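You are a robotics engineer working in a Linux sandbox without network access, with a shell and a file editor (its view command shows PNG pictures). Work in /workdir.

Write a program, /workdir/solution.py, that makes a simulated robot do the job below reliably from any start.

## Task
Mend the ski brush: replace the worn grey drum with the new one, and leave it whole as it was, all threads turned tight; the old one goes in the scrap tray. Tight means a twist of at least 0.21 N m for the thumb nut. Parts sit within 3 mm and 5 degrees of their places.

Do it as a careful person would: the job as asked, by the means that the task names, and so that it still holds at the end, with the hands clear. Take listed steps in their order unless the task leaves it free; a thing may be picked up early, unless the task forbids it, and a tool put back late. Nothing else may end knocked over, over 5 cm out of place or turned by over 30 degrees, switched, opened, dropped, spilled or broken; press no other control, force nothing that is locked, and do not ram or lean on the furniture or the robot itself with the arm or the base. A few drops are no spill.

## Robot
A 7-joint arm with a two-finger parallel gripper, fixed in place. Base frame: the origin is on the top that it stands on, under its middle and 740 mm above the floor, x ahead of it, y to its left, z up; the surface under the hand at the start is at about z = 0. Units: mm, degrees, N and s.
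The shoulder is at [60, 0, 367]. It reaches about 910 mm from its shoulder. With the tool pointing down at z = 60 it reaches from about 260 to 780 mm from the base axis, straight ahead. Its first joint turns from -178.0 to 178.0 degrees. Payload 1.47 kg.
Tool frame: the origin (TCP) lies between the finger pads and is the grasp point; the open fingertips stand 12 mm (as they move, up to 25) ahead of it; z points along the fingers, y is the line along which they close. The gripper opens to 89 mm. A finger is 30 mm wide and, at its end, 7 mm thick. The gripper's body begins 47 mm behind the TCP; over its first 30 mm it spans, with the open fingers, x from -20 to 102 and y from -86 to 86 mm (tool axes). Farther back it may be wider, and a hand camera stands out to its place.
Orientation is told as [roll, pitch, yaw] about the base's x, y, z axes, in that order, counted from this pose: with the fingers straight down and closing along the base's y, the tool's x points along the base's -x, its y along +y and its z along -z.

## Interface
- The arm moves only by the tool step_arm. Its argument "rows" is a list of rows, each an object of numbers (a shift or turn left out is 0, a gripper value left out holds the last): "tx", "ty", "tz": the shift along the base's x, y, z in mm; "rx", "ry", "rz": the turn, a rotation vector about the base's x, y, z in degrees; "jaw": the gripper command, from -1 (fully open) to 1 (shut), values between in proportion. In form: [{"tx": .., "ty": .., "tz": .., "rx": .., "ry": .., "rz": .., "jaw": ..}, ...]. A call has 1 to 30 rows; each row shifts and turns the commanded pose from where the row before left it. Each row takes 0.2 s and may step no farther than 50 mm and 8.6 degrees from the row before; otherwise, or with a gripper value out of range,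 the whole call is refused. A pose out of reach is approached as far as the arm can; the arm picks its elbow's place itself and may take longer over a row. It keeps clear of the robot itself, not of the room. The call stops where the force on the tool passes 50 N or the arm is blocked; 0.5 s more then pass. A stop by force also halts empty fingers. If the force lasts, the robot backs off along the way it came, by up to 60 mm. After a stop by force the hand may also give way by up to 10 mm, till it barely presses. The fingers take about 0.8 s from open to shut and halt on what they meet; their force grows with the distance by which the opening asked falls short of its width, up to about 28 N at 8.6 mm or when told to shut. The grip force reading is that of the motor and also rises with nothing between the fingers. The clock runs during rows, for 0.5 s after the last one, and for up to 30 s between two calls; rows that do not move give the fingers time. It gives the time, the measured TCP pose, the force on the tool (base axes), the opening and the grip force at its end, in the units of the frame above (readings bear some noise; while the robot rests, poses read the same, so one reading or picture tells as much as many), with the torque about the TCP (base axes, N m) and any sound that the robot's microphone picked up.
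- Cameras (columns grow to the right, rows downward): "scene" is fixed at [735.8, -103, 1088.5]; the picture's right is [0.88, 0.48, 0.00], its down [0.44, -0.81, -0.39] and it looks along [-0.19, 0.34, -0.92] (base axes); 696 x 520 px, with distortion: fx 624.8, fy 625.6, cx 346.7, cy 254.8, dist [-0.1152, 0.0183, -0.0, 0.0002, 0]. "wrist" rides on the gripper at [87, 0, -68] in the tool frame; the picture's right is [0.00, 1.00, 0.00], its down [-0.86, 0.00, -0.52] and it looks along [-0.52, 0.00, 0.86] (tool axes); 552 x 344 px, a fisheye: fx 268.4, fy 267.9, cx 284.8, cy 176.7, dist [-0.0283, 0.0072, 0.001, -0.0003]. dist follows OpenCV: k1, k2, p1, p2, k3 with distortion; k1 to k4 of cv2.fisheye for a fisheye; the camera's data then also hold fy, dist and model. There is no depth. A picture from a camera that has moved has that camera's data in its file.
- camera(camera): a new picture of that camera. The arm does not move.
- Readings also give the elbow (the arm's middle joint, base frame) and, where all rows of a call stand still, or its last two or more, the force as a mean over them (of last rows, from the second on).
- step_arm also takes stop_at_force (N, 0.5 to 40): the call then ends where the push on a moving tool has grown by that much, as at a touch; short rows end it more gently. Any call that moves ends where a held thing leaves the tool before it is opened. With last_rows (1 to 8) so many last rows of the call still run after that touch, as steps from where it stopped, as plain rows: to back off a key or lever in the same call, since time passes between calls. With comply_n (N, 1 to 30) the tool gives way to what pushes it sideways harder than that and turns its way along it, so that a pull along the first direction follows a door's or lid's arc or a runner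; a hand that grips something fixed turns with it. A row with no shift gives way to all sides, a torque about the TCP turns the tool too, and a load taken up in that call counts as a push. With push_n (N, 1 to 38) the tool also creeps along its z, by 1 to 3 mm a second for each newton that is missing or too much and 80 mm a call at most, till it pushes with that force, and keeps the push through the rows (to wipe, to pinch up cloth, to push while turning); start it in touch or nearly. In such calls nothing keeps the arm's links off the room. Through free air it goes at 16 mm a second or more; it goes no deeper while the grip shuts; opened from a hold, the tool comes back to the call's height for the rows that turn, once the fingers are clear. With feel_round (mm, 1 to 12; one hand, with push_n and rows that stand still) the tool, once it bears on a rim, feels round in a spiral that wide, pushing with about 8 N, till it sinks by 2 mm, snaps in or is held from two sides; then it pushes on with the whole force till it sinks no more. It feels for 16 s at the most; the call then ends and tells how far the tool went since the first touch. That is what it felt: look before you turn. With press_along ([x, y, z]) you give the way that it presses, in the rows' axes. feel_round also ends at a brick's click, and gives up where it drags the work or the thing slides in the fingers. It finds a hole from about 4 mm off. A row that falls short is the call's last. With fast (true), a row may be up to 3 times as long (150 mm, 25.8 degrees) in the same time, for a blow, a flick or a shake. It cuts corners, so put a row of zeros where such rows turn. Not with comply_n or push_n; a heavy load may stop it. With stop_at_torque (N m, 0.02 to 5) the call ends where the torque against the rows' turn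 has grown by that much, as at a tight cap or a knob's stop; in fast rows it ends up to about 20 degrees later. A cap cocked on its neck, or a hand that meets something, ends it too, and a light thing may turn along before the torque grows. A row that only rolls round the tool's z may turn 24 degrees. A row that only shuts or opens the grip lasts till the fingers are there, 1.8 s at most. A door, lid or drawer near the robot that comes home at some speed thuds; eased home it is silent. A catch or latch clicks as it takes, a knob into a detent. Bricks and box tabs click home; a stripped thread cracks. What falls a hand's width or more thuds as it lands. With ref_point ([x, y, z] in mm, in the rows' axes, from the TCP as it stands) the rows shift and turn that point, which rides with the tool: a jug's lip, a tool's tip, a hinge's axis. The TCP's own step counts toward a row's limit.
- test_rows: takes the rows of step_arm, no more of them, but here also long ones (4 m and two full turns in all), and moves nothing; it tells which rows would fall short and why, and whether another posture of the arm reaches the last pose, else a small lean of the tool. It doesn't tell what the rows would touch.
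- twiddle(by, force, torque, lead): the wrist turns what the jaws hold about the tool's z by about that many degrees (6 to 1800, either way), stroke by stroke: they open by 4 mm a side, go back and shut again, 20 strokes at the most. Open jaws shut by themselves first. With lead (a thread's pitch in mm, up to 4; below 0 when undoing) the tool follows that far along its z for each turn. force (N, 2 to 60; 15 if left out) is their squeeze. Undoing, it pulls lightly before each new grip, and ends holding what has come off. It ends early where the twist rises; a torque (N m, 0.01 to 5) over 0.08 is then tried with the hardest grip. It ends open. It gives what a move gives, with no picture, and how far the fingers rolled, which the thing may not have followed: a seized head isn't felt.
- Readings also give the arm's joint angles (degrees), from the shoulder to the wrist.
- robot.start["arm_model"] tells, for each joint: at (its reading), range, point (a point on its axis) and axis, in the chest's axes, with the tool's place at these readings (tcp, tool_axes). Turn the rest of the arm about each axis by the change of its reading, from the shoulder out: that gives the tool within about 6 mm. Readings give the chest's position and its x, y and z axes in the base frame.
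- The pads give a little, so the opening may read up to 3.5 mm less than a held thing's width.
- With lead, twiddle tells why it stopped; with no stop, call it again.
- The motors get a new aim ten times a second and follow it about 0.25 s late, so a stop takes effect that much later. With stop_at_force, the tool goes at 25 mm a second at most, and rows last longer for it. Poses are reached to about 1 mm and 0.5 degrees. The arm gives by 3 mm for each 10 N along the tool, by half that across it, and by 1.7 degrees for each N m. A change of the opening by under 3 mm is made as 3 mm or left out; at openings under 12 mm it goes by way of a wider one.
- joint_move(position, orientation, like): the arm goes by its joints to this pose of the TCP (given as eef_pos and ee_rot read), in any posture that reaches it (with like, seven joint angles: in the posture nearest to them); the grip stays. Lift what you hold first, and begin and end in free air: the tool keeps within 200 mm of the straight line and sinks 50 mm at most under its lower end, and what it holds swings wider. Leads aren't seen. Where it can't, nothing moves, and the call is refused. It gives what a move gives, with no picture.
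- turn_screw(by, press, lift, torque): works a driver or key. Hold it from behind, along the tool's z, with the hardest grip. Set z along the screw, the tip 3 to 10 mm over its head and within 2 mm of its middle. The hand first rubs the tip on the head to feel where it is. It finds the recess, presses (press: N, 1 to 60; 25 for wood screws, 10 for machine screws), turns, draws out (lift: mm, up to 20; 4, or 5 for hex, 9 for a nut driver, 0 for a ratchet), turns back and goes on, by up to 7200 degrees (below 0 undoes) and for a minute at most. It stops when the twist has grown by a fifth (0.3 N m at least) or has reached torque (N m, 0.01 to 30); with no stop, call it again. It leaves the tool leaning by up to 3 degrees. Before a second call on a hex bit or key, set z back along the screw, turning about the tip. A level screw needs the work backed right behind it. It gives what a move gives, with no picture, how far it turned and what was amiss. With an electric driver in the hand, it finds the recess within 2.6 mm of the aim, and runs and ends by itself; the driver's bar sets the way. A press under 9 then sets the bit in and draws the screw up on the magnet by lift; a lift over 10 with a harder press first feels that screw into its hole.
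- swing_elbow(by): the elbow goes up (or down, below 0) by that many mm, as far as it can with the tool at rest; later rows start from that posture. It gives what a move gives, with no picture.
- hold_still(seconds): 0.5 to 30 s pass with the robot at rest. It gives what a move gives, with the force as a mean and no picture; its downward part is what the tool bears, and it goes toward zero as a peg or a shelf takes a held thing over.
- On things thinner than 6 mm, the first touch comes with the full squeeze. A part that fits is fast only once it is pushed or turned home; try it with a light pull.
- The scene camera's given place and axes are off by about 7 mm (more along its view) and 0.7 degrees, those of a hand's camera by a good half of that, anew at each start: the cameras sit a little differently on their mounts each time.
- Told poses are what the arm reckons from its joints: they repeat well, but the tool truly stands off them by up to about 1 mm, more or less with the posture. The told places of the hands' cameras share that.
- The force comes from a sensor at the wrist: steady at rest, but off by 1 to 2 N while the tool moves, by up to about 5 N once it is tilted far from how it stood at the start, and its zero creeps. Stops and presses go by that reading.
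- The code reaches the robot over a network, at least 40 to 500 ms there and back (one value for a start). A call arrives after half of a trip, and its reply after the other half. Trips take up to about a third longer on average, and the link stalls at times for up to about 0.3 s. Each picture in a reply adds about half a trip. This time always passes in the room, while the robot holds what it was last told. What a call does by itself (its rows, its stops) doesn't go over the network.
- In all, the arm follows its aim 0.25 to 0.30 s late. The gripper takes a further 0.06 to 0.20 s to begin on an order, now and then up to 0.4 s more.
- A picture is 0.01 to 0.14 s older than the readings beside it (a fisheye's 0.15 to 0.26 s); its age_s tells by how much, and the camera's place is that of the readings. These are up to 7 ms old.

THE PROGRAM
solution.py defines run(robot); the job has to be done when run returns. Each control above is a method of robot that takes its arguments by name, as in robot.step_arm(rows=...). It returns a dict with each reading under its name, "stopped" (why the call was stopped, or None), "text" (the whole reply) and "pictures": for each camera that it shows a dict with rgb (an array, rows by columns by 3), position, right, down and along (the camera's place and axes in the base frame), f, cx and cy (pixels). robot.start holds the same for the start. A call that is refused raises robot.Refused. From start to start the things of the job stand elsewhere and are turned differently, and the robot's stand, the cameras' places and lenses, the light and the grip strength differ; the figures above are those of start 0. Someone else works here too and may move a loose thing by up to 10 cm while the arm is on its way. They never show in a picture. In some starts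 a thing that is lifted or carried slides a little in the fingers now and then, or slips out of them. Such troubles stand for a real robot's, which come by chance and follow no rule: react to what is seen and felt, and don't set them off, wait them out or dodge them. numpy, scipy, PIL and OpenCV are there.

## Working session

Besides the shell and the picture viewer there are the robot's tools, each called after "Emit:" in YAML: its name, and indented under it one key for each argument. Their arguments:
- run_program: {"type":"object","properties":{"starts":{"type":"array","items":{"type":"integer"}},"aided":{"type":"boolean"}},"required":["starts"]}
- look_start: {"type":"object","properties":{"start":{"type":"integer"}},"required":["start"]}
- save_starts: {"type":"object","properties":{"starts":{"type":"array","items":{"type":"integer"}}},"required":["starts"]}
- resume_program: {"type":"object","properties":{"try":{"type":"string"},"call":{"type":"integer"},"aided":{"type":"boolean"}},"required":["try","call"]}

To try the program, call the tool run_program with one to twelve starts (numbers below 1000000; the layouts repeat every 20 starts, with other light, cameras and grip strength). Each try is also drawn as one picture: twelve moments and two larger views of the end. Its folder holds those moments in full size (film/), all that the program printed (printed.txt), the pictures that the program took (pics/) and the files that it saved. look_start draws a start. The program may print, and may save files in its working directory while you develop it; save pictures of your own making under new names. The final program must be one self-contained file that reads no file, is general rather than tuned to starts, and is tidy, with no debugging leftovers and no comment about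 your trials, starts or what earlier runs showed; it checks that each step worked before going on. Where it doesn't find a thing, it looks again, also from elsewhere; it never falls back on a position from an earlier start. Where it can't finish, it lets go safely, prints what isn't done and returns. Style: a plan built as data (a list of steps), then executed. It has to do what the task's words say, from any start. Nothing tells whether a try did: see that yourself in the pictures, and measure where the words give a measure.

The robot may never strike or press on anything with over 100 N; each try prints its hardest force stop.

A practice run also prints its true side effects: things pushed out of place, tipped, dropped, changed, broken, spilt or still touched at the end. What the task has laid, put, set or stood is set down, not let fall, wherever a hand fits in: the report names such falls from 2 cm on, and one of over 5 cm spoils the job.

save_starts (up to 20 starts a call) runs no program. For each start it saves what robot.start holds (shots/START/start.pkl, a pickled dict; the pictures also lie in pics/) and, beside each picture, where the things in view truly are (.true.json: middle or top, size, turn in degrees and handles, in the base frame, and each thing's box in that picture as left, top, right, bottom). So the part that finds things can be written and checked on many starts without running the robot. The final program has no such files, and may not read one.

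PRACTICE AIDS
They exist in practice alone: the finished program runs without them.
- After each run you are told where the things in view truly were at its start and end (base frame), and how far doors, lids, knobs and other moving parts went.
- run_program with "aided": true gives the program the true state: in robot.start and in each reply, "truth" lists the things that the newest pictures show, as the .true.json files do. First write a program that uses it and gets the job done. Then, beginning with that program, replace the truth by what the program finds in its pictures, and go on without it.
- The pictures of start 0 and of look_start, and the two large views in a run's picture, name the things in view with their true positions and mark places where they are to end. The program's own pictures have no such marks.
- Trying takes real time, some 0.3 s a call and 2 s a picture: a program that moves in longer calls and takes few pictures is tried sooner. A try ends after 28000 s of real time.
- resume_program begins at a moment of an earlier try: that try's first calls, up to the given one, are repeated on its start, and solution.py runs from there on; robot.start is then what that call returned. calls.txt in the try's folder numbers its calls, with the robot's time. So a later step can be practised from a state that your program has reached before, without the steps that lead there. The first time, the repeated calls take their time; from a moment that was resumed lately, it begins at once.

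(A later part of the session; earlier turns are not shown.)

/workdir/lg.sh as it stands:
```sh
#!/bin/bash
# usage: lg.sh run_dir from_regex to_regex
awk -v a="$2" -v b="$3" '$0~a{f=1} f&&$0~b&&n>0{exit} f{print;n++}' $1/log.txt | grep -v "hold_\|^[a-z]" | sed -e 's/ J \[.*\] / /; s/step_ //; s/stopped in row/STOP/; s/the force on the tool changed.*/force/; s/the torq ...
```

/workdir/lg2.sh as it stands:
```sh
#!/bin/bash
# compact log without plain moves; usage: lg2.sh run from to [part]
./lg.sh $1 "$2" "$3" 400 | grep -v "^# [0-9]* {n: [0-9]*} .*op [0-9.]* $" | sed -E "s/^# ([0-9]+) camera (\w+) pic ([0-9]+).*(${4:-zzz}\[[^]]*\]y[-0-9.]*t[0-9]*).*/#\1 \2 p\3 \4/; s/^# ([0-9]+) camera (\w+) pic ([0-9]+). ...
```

Emit:
run_program:
  starts: [41,42,43,44,45,46,47,48,49,50,51,52]
  aided: true

```text
start 41: the program ran to its end; ended at 606 s after 345 calls; force stops 0; side effects: none; picture: runs/017_start41/film.png
truly, at the start (base frame, mm): new drum middle [649.0, 279.0, 21.0], turned -140.0 degrees; white nylon drum middle [480.0, 270.0, 103.0], turned 0.0 degrees; brush grip middle [480.0, 270.0, 150.0], turned 0.0 degrees; thumb nut middle [480.0, 270.0, 185.0], turned 0.0 degrees; worn grey drum middle [480.0, 270.0, 61.0], turned 0.0 degrees; roto scrap top [250.0, 310.0, 4.0], turned 0.0 degrees
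truly, at the end (base frame, mm): new drum middle [480.0, 270.0, 61.0], turned -120.0 degrees; white nylon drum middle [480.0, 270.0, 103.0], turned 180.0 degrees; brush grip middle [480.0, 270.0, 150.0], turned 9.0 degrees; thumb nut middle [480.0, 270.0, 185.0], turned -98.0 degrees; worn grey drum middle [249.0, 315.0, 25.0], turned -13.0 degrees; roto scrap top [250.0, 310.0, 4.0], turned 0.0 degrees; scrap tray middle [250.0, 310.0, 13.0], turned 0.0 degrees
put on the grip: the grip is no longer where it was seen
The brush is mended and the worn drum is in the scrap tray.
t 605.6 calls 345 pics 34 cpu 14

start 42: the program ran to its end; ended at 606 s after 340 calls; force stops 0; side effects: none; picture: runs/017_start42/film.png
truly, at the start (base frame, mm): new drum middle [606.0, 101.0, 21.0], turned -95.0 degrees; white nylon drum middle [480.0, 270.0, 103.0], turned 0.0 degrees; brush grip middle [480.0, 270.0, 150.0], turned 0.0 degrees; thumb nut middle [480.0, 270.0, 185.0], turned 0.0 degrees; worn grey drum middle [480.0, 270.0, 61.0], turned 0.0 degrees; roto scrap top [250.0, 310.0, 4.0], turned 0.0 degrees
truly, at the end (base frame, mm): new drum middle [480.0, 270.0, 61.0], turned 120.0 degrees; white nylon drum middle [480.0, 270.0, 103.0], turned 0.0 degrees; brush grip middle [480.0, 270.0, 150.0], turned 1.0 degrees; thumb nut middle [480.0, 270.0, 185.0], turned -74.0 degrees; worn grey drum middle [247.0, 311.0, 25.0], turned 2.0 degrees; roto scrap top [250.0, 310.0, 4.0], turned 0.0 degrees; scrap tray middle [250.0, 310.0, 13.0], turned 0.0 degrees
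The brush is mended and the worn drum is in the scrap tray.
t 605.7 calls 340 pics 34 cpu 16

start 43: the program ran to its end; ended at 701 s after 344 calls; force stops 0; side effects: none; picture: runs/017_start43/film.png
truly, at the start (base frame, mm): new drum middle [611.0, 233.0, 21.0], turned 139.0 degrees; white nylon drum middle [480.0, 120.0, 103.0], turned 0.0 degrees; brush grip middle [480.0, 120.0, 150.0], turned 0.0 degrees; thumb nut middle [480.0, 120.0, 185.0], turned 0.0 degrees; worn grey drum middle [480.0, 120.0, 61.0], turned 0.0 degrees; roto scrap top [250.0, 160.0, 4.0], turned 0.0 degrees
truly, at the end (base frame, mm): new drum middle [480.0, 120.0, 61.0], turned 120.0 degrees; white nylon drum middle [480.0, 120.0, 103.0], turned -60.0 degrees; brush grip middle [480.0, 120.0, 150.0], turned -11.0 degrees; thumb nut middle [480.0, 120.0, 185.0], turned 132.0 degrees; worn grey drum middle [249.0, 161.0, 25.0], turned 25.0 degrees; roto scrap top [250.0, 160.0, 4.0], turned 0.0 degrees; scrap tray middle [250.0, 160.0, 13.0], turned 0.0 degrees
The brush is mended and the worn drum is in the scrap tray.
t 701.3 calls 344 pics 33 cpu 13

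start 44: the program ran to its end; ended at 700 s after 384 calls; force stops 0; side effects: none; picture: runs/017_start44/film.png
truly, at the start (base frame, mm): new drum middle [283.0, 172.0, 21.0], turned -175.0 degrees; white nylon drum middle [380.0, 270.0, 103.0], turned 0.0 degrees; brush grip middle [380.0, 270.0, 150.0], turned 0.0 degrees; thumb nut middle [380.0, 270.0, 185.0], turned 0.0 degrees; worn grey drum middle [380.0, 270.0, 61.0], turned 0.0 degrees; roto scrap top [150.0, 310.0, 4.0], turned 0.0 degrees
truly, at the end (base frame, mm): new drum middle [380.0, 270.0, 61.0], turned 180.0 degrees; white nylon drum middle [380.0, 270.0, 103.0], turned 60.0 degrees; brush grip middle [381.0, 270.0, 150.0], turned -7.0 degrees; thumb nut middle [380.0, 270.0, 185.0], turned -10.0 degrees; worn grey drum middle [147.0, 307.0, 25.0], turned 14.0 degrees; roto scrap top [150.0, 310.0, 4.0], turned 0.0 degrees; scrap tray middle [150.0, 310.0, 13.0], turned 0.0 degrees
put on the white drum: the white drum slipped out of the fingers
screw the thumb nut on tight: the thumb nut is no longer where it was seen
The brush is mended and the worn drum is in the scrap tray.
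t 699.5 calls 384 pics 41 cpu 15

start 45: the program ran to its end; ended at 685 s after 344 calls; force stops 0; side effects: none; picture: runs/017_start45/film.png
truly, at the start (base frame, mm): new drum middle [511.0, -263.0, 21.0], turned 107.0 degrees; white nylon drum middle [460.0, -148.0, 103.0], turned -45.0 degrees; brush grip middle [460.0, -148.0, 150.0], turned -45.0 degrees; thumb nut middle [460.0, -148.0, 185.0], turned -45.0 degrees; worn grey drum middle [460.0, -148.0, 61.0], turned -45.0 degrees; roto scrap top [325.0, 43.0, 4.0], turned -45.0 degrees; scrap tray middle [325.0, 43.0, 13.0], turned -45.0 degrees
truly, at the end (base frame, mm): new drum middle [459.0, -149.0, 61.0], turned 75.0 degrees; white nylon drum middle [460.0, -149.0, 103.0], turned -45.0 degrees; brush grip middle [460.0, -149.0, 150.0], turned -45.0 degrees; thumb nut middle [460.0, -148.0, 185.0], turned 55.0 degrees; worn grey drum middle [326.0, 45.0, 25.0], turned -35.0 degrees; roto scrap top [325.0, 43.0, 4.0], turned -45.0 degrees; scrap tray middle [325.0, 43.0, 13.0], turned -45.0 degrees
The brush is mended and the worn drum is in the scrap tray.
t 684.4 calls 344 pics 33 cpu 12

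start 46: the program ran to its end; ended at 707 s after 376 calls; force stops 0; side effects: none; picture: runs/017_start46/film.png
truly, at the start (base frame, mm): new drum middle [499.0, 123.0, 21.0], turned -99.0 degrees; white nylon drum middle [380.0, 270.0, 103.0], turned 0.0 degrees; brush grip middle [380.0, 270.0, 150.0], turned 0.0 degrees; thumb nut middle [380.0, 270.0, 185.0], turned 0.0 degrees; worn grey drum middle [380.0, 270.0, 61.0], turned 0.0 degrees; roto scrap top [150.0, 310.0, 4.0], turned 0.0 degrees
truly, at the end (base frame, mm): new drum middle [380.0, 270.0, 61.0], turned -120.0 degrees; white nylon drum middle [380.0, 270.0, 103.0], turned -60.0 degrees; brush grip middle [380.0, 270.0, 150.0], turned -132.0 degrees; thumb nut middle [380.0, 270.0, 185.0], turned 81.0 degrees; worn grey drum middle [148.0, 312.0, 25.0], turned 19.0 degrees; roto scrap top [150.0, 310.0, 4.0], turned 0.0 degrees; scrap tray middle [150.0, 310.0, 13.0], turned 0.0 degrees
take off the white drum: the white drum slipped out of the fingers
screw the thumb nut on tight: the thumb nut is no longer where it was seen
screw the thumb nut on tight: the thumb nut is no longer where it was seen
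The brush is mended and the worn drum is in the scrap tray.
t 707.3 calls 376 pics 35 cpu 13

start 47: the program ran to its end; ended at 305 s after 170 calls; force stops 0; side effects: none; picture: runs/017_start47/film.png
truly, at the start (base frame, mm): new drum middle [533.0, 136.0, 21.0], turned -95.0 degrees; white nylon drum middle [430.0, 120.0, 103.0], turned 0.0 degrees; brush grip middle [430.0, 120.0, 150.0], turned 0.0 degrees; thumb nut middle [430.0, 120.0, 185.0], turned 0.0 degrees; worn grey drum middle [430.0, 120.0, 61.0], turned 0.0 degrees; roto scrap top [200.0, 160.0, 4.0], turned 0.0 degrees
truly, at the end (base frame, mm): new drum middle [533.0, 136.0, 21.0], turned -95.0 degrees; white nylon drum middle [377.0, 282.0, 21.0], turned 24.0 degrees; brush grip middle [346.0, -27.0, 26.0], turned -23.0 degrees; thumb nut middle [516.0, -27.0, 9.0], turned -158.0 degrees; worn grey drum middle [195.0, 162.0, 25.0], turned -8.0 degrees; roto scrap top [200.0, 160.0, 4.0], turned 0.0 degrees; scrap tray middle [200.0, 160.0, 13.0], turned 0.0 degrees; purple grip wax tin middle [10.0, 490.0, 28.0], turned 54.0 degrees; blue grip wax tin middle [-60.0, 480.0, 28.0], turned 41.0 degrees; green grip wax tin middle [-130.0, 490.0, 28.0], turned 28.0 degrees
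put the worn drum in the scrap tray: the arm did not get there: out of reach
put the worn drum in the scrap tray: the arm did not get there: out of reach
put the worn drum in the scrap tray: the arm did not get there: out of reach
put the worn drum in the scrap tray: the arm did not get there: out of reach
put the worn drum in the scrap tray: the arm did not get there: out of reach
put the worn drum in the scrap tray: the arm did not get there: out of reach
put the worn drum in the scrap tray: the arm did not get there: out of reach
Not done: put the worn drum in the scrap tray; put on the new drum; put on the white drum; put on the grip; screw the thumb nut on tight; see that the worn drum is still in the tray; take the hand away
t 304.8 calls 170 pics 13 cpu 5

start 48: the program ran to its end; ended at 606 s after 342 calls; force stops 0; side effects: none; picture: runs/017_start48/film.png
truly, at the start (base frame, mm): new drum middle [623.0, -299.0, 21.0], turned -169.0 degrees; white nylon drum middle [424.0, -113.0, 103.0], turned -45.0 degrees; brush grip middle [424.0, -113.0, 150.0], turned -45.0 degrees; thumb nut middle [424.0, -113.0, 185.0], turned -45.0 degrees; worn grey drum middle [424.0, -113.0, 61.0], turned -45.0 degrees; roto scrap top [290.0, 78.0, 4.0], turned -45.0 degrees; purple grip wax tin middle [389.0, 446.0, 28.0], turned 9.0 degrees
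truly, at the end (base frame, mm): new drum middle [424.0, -113.0, 61.0], turned -165.0 degrees; white nylon drum middle [424.0, -113.0, 103.0], turned -45.0 degrees; brush grip middle [425.0, -113.0, 150.0], turned 133.0 degrees; thumb nut middle [424.0, -113.0, 185.0], turned -133.0 degrees; worn grey drum middle [291.0, 82.0, 25.0], turned -29.0 degrees; roto scrap top [290.0, 78.0, 4.0], turned -45.0 degrees; leaflet middle [617.0, -28.0, 133.0], turned -37.0 degrees
The brush is mended and the worn drum is in the scrap tray.
t 605.4 calls 342 pics 36 cpu 12

start 49: the program ran to its end; ended at 633 s after 355 calls; force stops 0; side effects: none; picture: runs/017_start49/film.png
truly, at the start (base frame, mm): new drum middle [567.0, 86.0, 21.0], turned -170.0 degrees; white nylon drum middle [480.0, 170.0, 103.0], turned 0.0 degrees; brush grip middle [480.0, 170.0, 150.0], turned 0.0 degrees; thumb nut middle [480.0, 170.0, 185.0], turned 0.0 degrees; worn grey drum middle [480.0, 170.0, 61.0], turned 0.0 degrees; roto scrap top [250.0, 210.0, 4.0], turned 0.0 degrees; scrap tray middle [250.0, 210.0, 13.0], turned 0.0 degrees
truly, at the end (base frame, mm): new drum middle [480.0, 170.0, 61.0], turned 120.0 degrees; white nylon drum middle [480.0, 170.0, 103.0], turned 180.0 degrees; brush grip middle [481.0, 170.0, 150.0], turned -3.0 degrees; thumb nut middle [480.0, 170.0, 185.0], turned 85.0 degrees; worn grey drum middle [246.0, 212.0, 25.0], turned 48.0 degrees; roto scrap top [250.0, 210.0, 4.0], turned 0.0 degrees; scrap tray middle [250.0, 210.0, 13.0], turned 0.0 degrees
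take off the grip: the grip slipped out of the fingers
The brush is mended and the worn drum is in the scrap tray.
t 632.5 calls 355 pics 33 cpu 13

start 50: the program ran to its end; ended at 694 s after 392 calls; force stops 0; side effects: none; picture: runs/017_start50/film.png
truly, at the start (base frame, mm): new drum middle [398.0, 326.0, 21.0], turned -126.0 degrees; white nylon drum middle [430.0, 220.0, 103.0], turned 0.0 degrees; brush grip middle [430.0, 220.0, 150.0], turned 0.0 degrees; thumb nut middle [430.0, 220.0, 185.0], turned 0.0 degrees; worn grey drum middle [430.0, 220.0, 61.0], turned 0.0 degrees; roto scrap top [200.0, 260.0, 4.0], turned 0.0 degrees
truly, at the end (base frame, mm): new drum middle [430.0, 220.0, 61.0], turned -60.0 degrees; white nylon drum middle [430.0, 220.0, 103.0], turned 180.0 degrees; brush grip middle [430.0, 220.0, 150.0], turned -3.0 degrees; thumb nut middle [430.0, 220.0, 185.0], turned -4.0 degrees; worn grey drum middle [197.0, 265.0, 25.0], turned -22.0 degrees; roto scrap top [200.0, 260.0, 4.0], turned 0.0 degrees
put on the new drum: the arm did not get there: stopped in row 5: the held thing left the tool; the commanded pose is now the measured one
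put on the new drum: the new drum slipped out of the fingers
The brush is mended and the worn drum is in the scrap tray.
t 693.9 calls 392 pics 40 cpu 17

start 51: the program ran to its end; ended at 629 s after 355 calls; force stops 0; side effects: none; picture: runs/017_start51/film.png
truly, at the start (base frame, mm): new drum middle [517.0, 118.0, 21.0], turned -113.0 degrees; white nylon drum middle [380.0, 270.0, 103.0], turned 0.0 degrees; brush grip middle [380.0, 270.0, 150.0], turned 0.0 degrees; thumb nut middle [380.0, 270.0, 185.0], turned 0.0 degrees; worn grey drum middle [380.0, 270.0, 61.0], turned 0.0 degrees; roto scrap top [150.0, 310.0, 4.0], turned 0.0 degrees
truly, at the end (base frame, mm): new drum middle [380.0, 270.0, 61.0], turned -120.0 degrees; white nylon drum middle [380.0, 270.0, 103.0], turned 0.0 degrees; brush grip middle [381.0, 270.0, 150.0], turned 0.0 degrees; thumb nut middle [380.0, 270.0, 185.0], turned 132.0 degrees; worn grey drum middle [147.0, 308.0, 25.0], turned -16.0 degrees; roto scrap top [150.0, 310.0, 4.0], turned 0.0 degrees; scrap tray middle [150.0, 310.0, 13.0], turned 0.0 degrees
put on the white drum: the white drum is no longer where it was seen
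The brush is mended and the worn drum is in the scrap tray.
t 628.7 calls 355 pics 34 cpu 13

start 52: the program ran to its end; ended at 657 s after 360 calls; force stops 0; side effects: none; picture: runs/017_start52/film.png
truly, at the start (base frame, mm): new drum middle [395.0, -11.0, 21.0], turned 168.0 degrees; white nylon drum middle [480.0, 170.0, 103.0], turned 0.0 degrees; brush grip middle [480.0, 170.0, 150.0], turned 0.0 degrees; thumb nut middle [480.0, 170.0, 185.0], turned 0.0 degrees; worn grey drum middle [480.0, 170.0, 61.0], turned 0.0 degrees; roto scrap top [250.0, 210.0, 4.0], turned 0.0 degrees; leaflet middle [641.0, 430.0, 133.0], turned 0.0 degrees; scrap tray middle [250.0, 210.0, 13.0], turned 0.0 degrees
truly, at the end (base frame, mm): new drum middle [480.0, 170.0, 61.0], turned 120.0 degrees; white nylon drum middle [480.0, 170.0, 103.0], turned 180.0 degrees; brush grip middle [480.0, 170.0, 150.0], turned -18.0 degrees; thumb nut middle [480.0, 170.0, 185.0], turned 111.0 degrees; worn grey drum middle [246.0, 211.0, 25.0], turned 17.0 degrees; roto scrap top [250.0, 210.0, 4.0], turned 0.0 degrees; scrap tray middle [250.0, 210.0, 13.0], turned 0.0 degrees
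put on the white drum: the white drum is no longer where it was seen
The brush is mended and the worn drum is in the scrap tray.
t 656.8 calls 360 pics 36 cpu 13
```

```bash
cd /workdir && awk '/STEP 4/{f=1} f' runs/017_start47/log.txt | grep -v "hold_" | sed -e 's/step_ //; s/stop_at_//; s/^ *//' -e "s/'//g" | cut -c1-230 | head -60; echo ==== 46; ./lg2.sh runs/017_start46 "STEP 8" "carry_to" nut; echo === 50;  ./lg.sh runs/017_start50 "STEP 5" "STEP 6" 200 | grep -B6 -A14 "left the tool" | head -60
```

```text
STEP 4 after call 143
> scrap  worn drum
> find  worn drum
< find Rest([430.6 119.8  61. ] l0.0 h0 cNone)
< at_shaft Pose([430.6 119.8  73. ] d120 t42)
> grasp  worn drum Rest([430.6 119.8  61. ] l0.0 h0 cNone) Pose([430.6 119.8  73. ] d120 t42)
# 145 {n: 1} t 256.5 [342.5, 310.2, 129.8] [0.0, -0.1, 141.5] F [-0.1, 0.0, -0.4] Mz 0.01 op 85.5 J [28, 13, 18, 140, -8, 28, 92] 
# 146 {n: 15} t 260.2 [431.1, 119.7, 240.0] [0.1, -42.0, 137.9] F [-0.3, 0.2, -0.5] Mz 0.0 op 85.5 J [3, 15, -2, 117, 28, 82, 31] 
# 147 {force: 10.0, n: 24} t 265.8 [430.3, 119.7, 122.2] [0.0, -42.1, 137.9] F [-0.1, 0.1, -0.3] Mz 0.01 op 85.5 J [3, 28, -1, 119, 31, 68, 24] 
# 148 {force: 6.0, n: 10} t 268.5 [431.0, 119.8, 72.8] [0.0, -42.1, 137.9] F [-0.2, 0.3, -0.2] Mz 0.02 op 85.5 J [3, 36, 0, 118, 32, 63, 21] 
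# 149 {n: 2} t 270.8 [431.0, 119.8, 73.0] [0.1, -42.1, 137.9] F [-0.1, 0.2, -0.2] Mz 0.02 op 53.6 J [3, 36, 0, 118, 32, 63, 21] 
> lift  worn drum
# 150 {force: 12.0, n: 30} t 277.5 [430.1, 119.6, 220.2] [0.1, -42.0, 137.9] F [0.0, 0.3, -0.8] Mz 0.03 op 53.6 J [3, 16, -1, 118, 28, 80, 30] 
# 151 {force: 12.0, n: 2} t 278.6 [430.9, 119.6, 230.5] [0.1, -42.0, 137.9] F [-0.2, 0.2, -1.1] Mz 0.01 op 53.6 J [3, 16, -1, 118, 28, 81, 31] 
> over_tray  worn drum 37.0 42.0
# 153 {n: 11} t 281.9 [194.8, 161.4, 146.6] [-0.1, -41.9, 130.3] F [-0.1, 0.2, -0.9] Mz 0.02 op 53.6 J [11, -12, 6, 170, 50, 55, 24] 
# 155 camera wrist pic 13 new[533.0, 136.0, 21.0]y-95.0t0 white[377.0, 282.0, 21.0]y24.0t0 grip[346.0, -27.0, 26.0]y-23.0t0 nut[516.0, -27.0, 9.0]y-158.0t0 old[195.0, 162.0, 135.0]y-8.0t0
< over_tray Pose([195.1 161.3  37. ] d80 t42)
> set_down  worn drum Pose([195.1 161.3  37. ] d80 t42) Rest([195.1 161.3  25. ] l0.0 h0 cNone)
# 156 {n: 3} t 285.2 [194.9, 161.6, 88.6] [-0.2, -41.9, 130.3] F [-0.1, 0.3, -0.6] Mz 0.02 op 53.6 J [12, 7, 7, 166, 62, 44, 10] 
# 157 {force: 10.0, n: 4} t 286.7 [195.3, 161.5, 72.5] [-0.1, -42.0, 130.3] F [-0.2, 0.2, -0.6] Mz 0.0 op 53.6 J [12, 12, 8, 164, 65, 42, 6] 
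# 158 {force: 5.0, n: 17} t 290.2 [195.3, 161.6, 37.2] [-0.1, -42.0, 130.3] F [0.1, 0.0, 0.1] Mz 0.02 op 53.6 J [12, 23, 9, 160, 72, 38, -2] stopped in row 14: the force on the tool changed by as much as was asked; the commanded p
> release  worn drum Rest([195.1 161.3  25. ] l0.0 h0 cNone)
# 159 {n: 1} t 291.5 [195.3, 161.6, 37.2] [-0.1, -42.0, 130.3] F [-0.2, 0.3, -0.4] Mz 0.01 op 77.5 J [12, 23, 9, 160, 72, 38, -2] 
# 160 {n: 2} t 292.7 [194.6, 161.9, 86.5] [0.1, -41.9, 130.0] F [-0.2, 0.4, -0.5] Mz 0.01 op 77.5 J [12, 7, 7, 166, 62, 44, 10] 
> find  worn drum
> examine  worn drum [195.1 161.3  25. ]
# 161 {n: 1} t 294.0 [195.6, 161.3, 86.4] [0.1, -42.0, 130.0] F [-0.1, 0.3, -0.5] Mz 0.01 op 88.9 J [12, 8, 7, 166, 62, 44, 10] 
# 163 {n: 9} t 298.1 [194.5, 204.6, 113.9] [0.0, 0.2, 129.9] F [0.0, 0.0, -0.6] Mz 0.01 op 88.9 J [175, 31, -100, 169, 63, 35, 65] 
<! examine Trouble(the arm did not get there: out of reach)
<! find Trouble(the arm did not get there: out of reach)
<! scrap Trouble(the arm did not get there: out of reach)
> recover 
# 164 {n: 1} t 299.1 [194.6, 204.3, 113.8] [0.0, 0.2, 129.9] F [0.1, -0.1, -0.4] Mz 0.01 op 88.9 J [175, 31, -100, 169, 64, 35, 64] 
<! recover Trouble(the arm did not get there: out of reach)
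> recover 
# 165 {n: 1} t 300.0 [194.6, 204.3, 113.8] [0.0, 0.2, 129.9] F [0.1, -0.1, -0.5] Mz 0.0 op 88.9 J [175, 31, -100, 169, 64, 35, 64] 
<! recover Trouble(the arm did not get there: out of reach)
> recover 
# 166 {n: 1} t 301.0 [194.6, 204.3, 113.8] [0.0, 0.2, 129.9] F [0.0, 0.1, -0.4] Mz 0.01 op 88.9 J [175, 31, -100, 169, 64, 35, 64] 
<! recover Trouble(the arm did not get there: out of reach)
> recover 
# 167 {n: 1} t 301.9 [194.6, 204.3, 113.8] [0.0, 0.2, 129.9] F [0.0, -0.1, -0.5] Mz 0.0 op 88.9 J [175, 31, -100, 169, 64, 35, 64] 
<! recover Trouble(the arm did not get there: out of reach)
> recover 
# 168 {n: 1} t 302.9 [194.6, 204.3, 113.8] [0.0, 0.2, 129.9] F [-0.1, -0.2, -0.5] Mz 0.01 op 88.9 J [175, 31, -100, 169, 64, 35, 64] 
<! recover Trouble(the arm did not get there: out of reach)
> recover 
# 169 {n: 1} t 303.8 [194.6, 204.3, 113.8] [0.0, 0.2, 129.9] F [0.1, -0.2, -0.5] Mz 0.01 op 88.9 J [175, 31, -100, 169, 64, 35, 64] 
<! recover Trouble(the arm did not get there: out of reach)
> recover 
# 170 {n: 1} t 304.8 [194.6, 204.3, 113.8] [0.0, 0.2, 129.9] F [0.0, 0.0, -0.5] Mz 0.01 op 88.9 J [175, 31, -100, 169, 64, 35, 64] 
<! recover Trouble(the arm did not get there: out of reach)
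==== 46
STEP 8 after call 254
> screw_on  thumb nut
> find  thumb nut
> examine  thumb nut [328.3 108.1   9. ]
#259 wrist p24 nut[328.0, 109.0, 9.0]y-143.0t0
< spot Rest([327.7 109.    9. ] l0 h0 c-20.4)
#263 wrist p25 nut[328.0, 109.0, 9.0]y-143.0t0
< spot Rest([328.  108.9   9. ] l0 h0 c7.7)
< examine Rest([327.8 109.    9. ] l0 h0 c-6.4)
< find Rest([327.8 109.    9. ] l0 h0 c-6.4)
> grasp  thumb nut Rest([327.8 109.    9. ] l0 h0 c-6.4) Pose([327.8 109.   27. ] d110 t0)
# 267 {force: 10.0, n: 1} t 487.6 [327.8, 108.6, 57.6] [0.2, -0.2, 132.0] F [0.2, -0.2, -0.2] Mz 0.0 op 62.0 
#269 wrist p26 nut[280.0, 147.0, 9.0]y-140.0t0
<! grasp Trouble(the thumb nut is no longer where it was seen)
<! screw_on Trouble(the thumb nut is no longer where it was seen)
> recover 
> screw_on  thumb nut
> find  thumb nut
> examine  thumb nut [327.8 109.    9. ]
#275 wrist p27 nut[280.0, 147.0, 9.0]y-140.0t0
< spot Rest([280.4 147.8   9. ] l0 h0 c12.3)
#279 wrist p28 nut[280.0, 147.0, 9.0]y-140.0t0
< spot Rest([280.5 147.    9. ] l0 h0 c-29.5)
< examine Rest([280.4 147.4   9. ] l0 h0 c-38.6)
< find Rest([280.4 147.4   9. ] l0 h0 c-38.6)
> grasp  thumb nut Rest([280.4 147.4   9. ] l0 h0 c-38.6) Pose([280.4 147.4  27. ] d290 t0)
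# 283 {force: 10.0, n: 1} t 506.4 [280.3, 147.7, 58.2] [0.1, -0.1, -35.9] F [0.4, -0.3, -0.3] Mz 0.0 op 62.0 
#285 wrist p29 nut[280.0, 147.0, 9.0]y-140.0t0
<! grasp Trouble(the thumb nut is no longer where it was seen)
<! screw_on Trouble(the thumb nut is no longer where it was seen)
> recover 
> screw_on  thumb nut
> find  thumb nut
> examine  thumb nut [280.4 147.4   9. ]
#291 wrist p30 nut[280.0, 147.0, 9.0]y-140.0t0
< spot Rest([281.  146.7   9. ] l0 h0 c21.8)
#295 wrist p31 nut[280.0, 147.0, 9.0]y-140.0t0
< spot Rest([280.5 147.5   9. ] l0 h0 c-16.3)
< examine Rest([280.8 147.1   9. ] l0 h0 c-27.2)
< find Rest([280.8 147.1   9. ] l0 h0 c-27.2)
> grasp  thumb nut Rest([280.8 147.1   9. ] l0 h0 c-27.2) Pose([280.8 147.1  27. ] d110 t0)
# 299 {force: 10.0, n: 1} t 525.6 [280.5, 147.4, 57.6] [-0.1, 0.0, 143.9] F [0.4, -0.3, -0.2] Mz 0.0 op 62.0 
#301 wrist p32 nut[280.0, 147.0, 9.0]y-140.0t0
# 302 {force: 6.0, n: 7} t 529.2 [281.4, 146.5, 26.8] [-0.1, 0.0, 143.9] F [0.2, -0.5, -0.2] Mz 0.01 op 62.0 
=== 50
# 187 {force: 6.0, n: 10} t 324.9 [398.0, 325.6, 32.9] [0.2, -42.1, -26.3] F [-0.6, -0.4, 0.0] Mz 0.06 op 85.6 
# 188 {n: 2} t 327.1 [398.2, 325.2, 32.7] [0.2, -42.1, -26.3] F [-0.3, -0.2, 0.2] Mz 0.03 op 54.1 
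> carry_to_shaft  new drum 40.0 [519.5 579.5 639.5 699.5 759.5 819.5]
> lift  new drum
# 189 {force: 12.0, n: 3} t 328.3 [398.0, 324.6, 48.4] [0.2, -42.1, -26.3] F [0.0, -0.4, -0.6] Mz 0.02 op 54.1 
< at_shaft Pose([430.3 219.9  73. ] d309 t42)
# 191 {n: 13} t 329.8 [397.4, 324.4, 221.0] [0.2, -41.7, -26.2] F [-0.5, -0.8, -0.4] Mz 0.08 op 42.9 STOP 5: the held thing left the tool; the commanded pose is now the measured one
<! carry_to_shaft Trouble(the arm did not get there: STOP 5: the held thing left the tool; the commanded pose is now the measured one)
<! put_on Trouble(the arm did not get there: STOP 5: the held thing left the tool; the commanded pose is now the measured one)
> recover 
> lift  new drum
# 192 {force: 12.0, n: 3} t 331.1 [397.3, 324.2, 235.8] [0.2, -41.8, -26.3] F [-0.3, -0.3, -0.3] Mz 0.02 op 0.0 
<! lift Trouble(the new drum slipped out of the fingers)
<! recover Trouble(the new drum slipped out of the fingers)
> recover 
# 193 {n: 1} t 332.9 [397.3, 324.2, 235.6] [0.2, -41.8, -26.2] F [-0.2, -0.2, -0.3] Mz 0.01 op 88.8 
# 194 {n: 1} t 333.7 [397.3, 324.3, 245.8] [0.2, -41.8, -26.3] F [0.0, -0.3, -0.4] Mz 0.02 op 88.8 
> put_on  new drum
> find  new drum
> examine  new drum [397.4 324.4  21. ]
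# 196 {n: 10} t 336.4 [438.3, 304.5, 251.5] [-0.1, -0.1, -26.0] F [-0.5, 0.0, 0.2] Mz 0.0 op 88.8 
# 198 camera wrist pic 20 new[380.0, 267.0, 21.0]y-113.0t0 white[483.0, 59.0, 21.0]y177.0t0 grip[316.0, 94.0, 26.0]y-11.0t0 nut[585.0, 151.0, 9.0]y-145.0t0 old[197.0, 265.0, 25.0]y-22.0t0
< spot Rest([379.6 266.   21. ] l0 h0 c-23.1)
```

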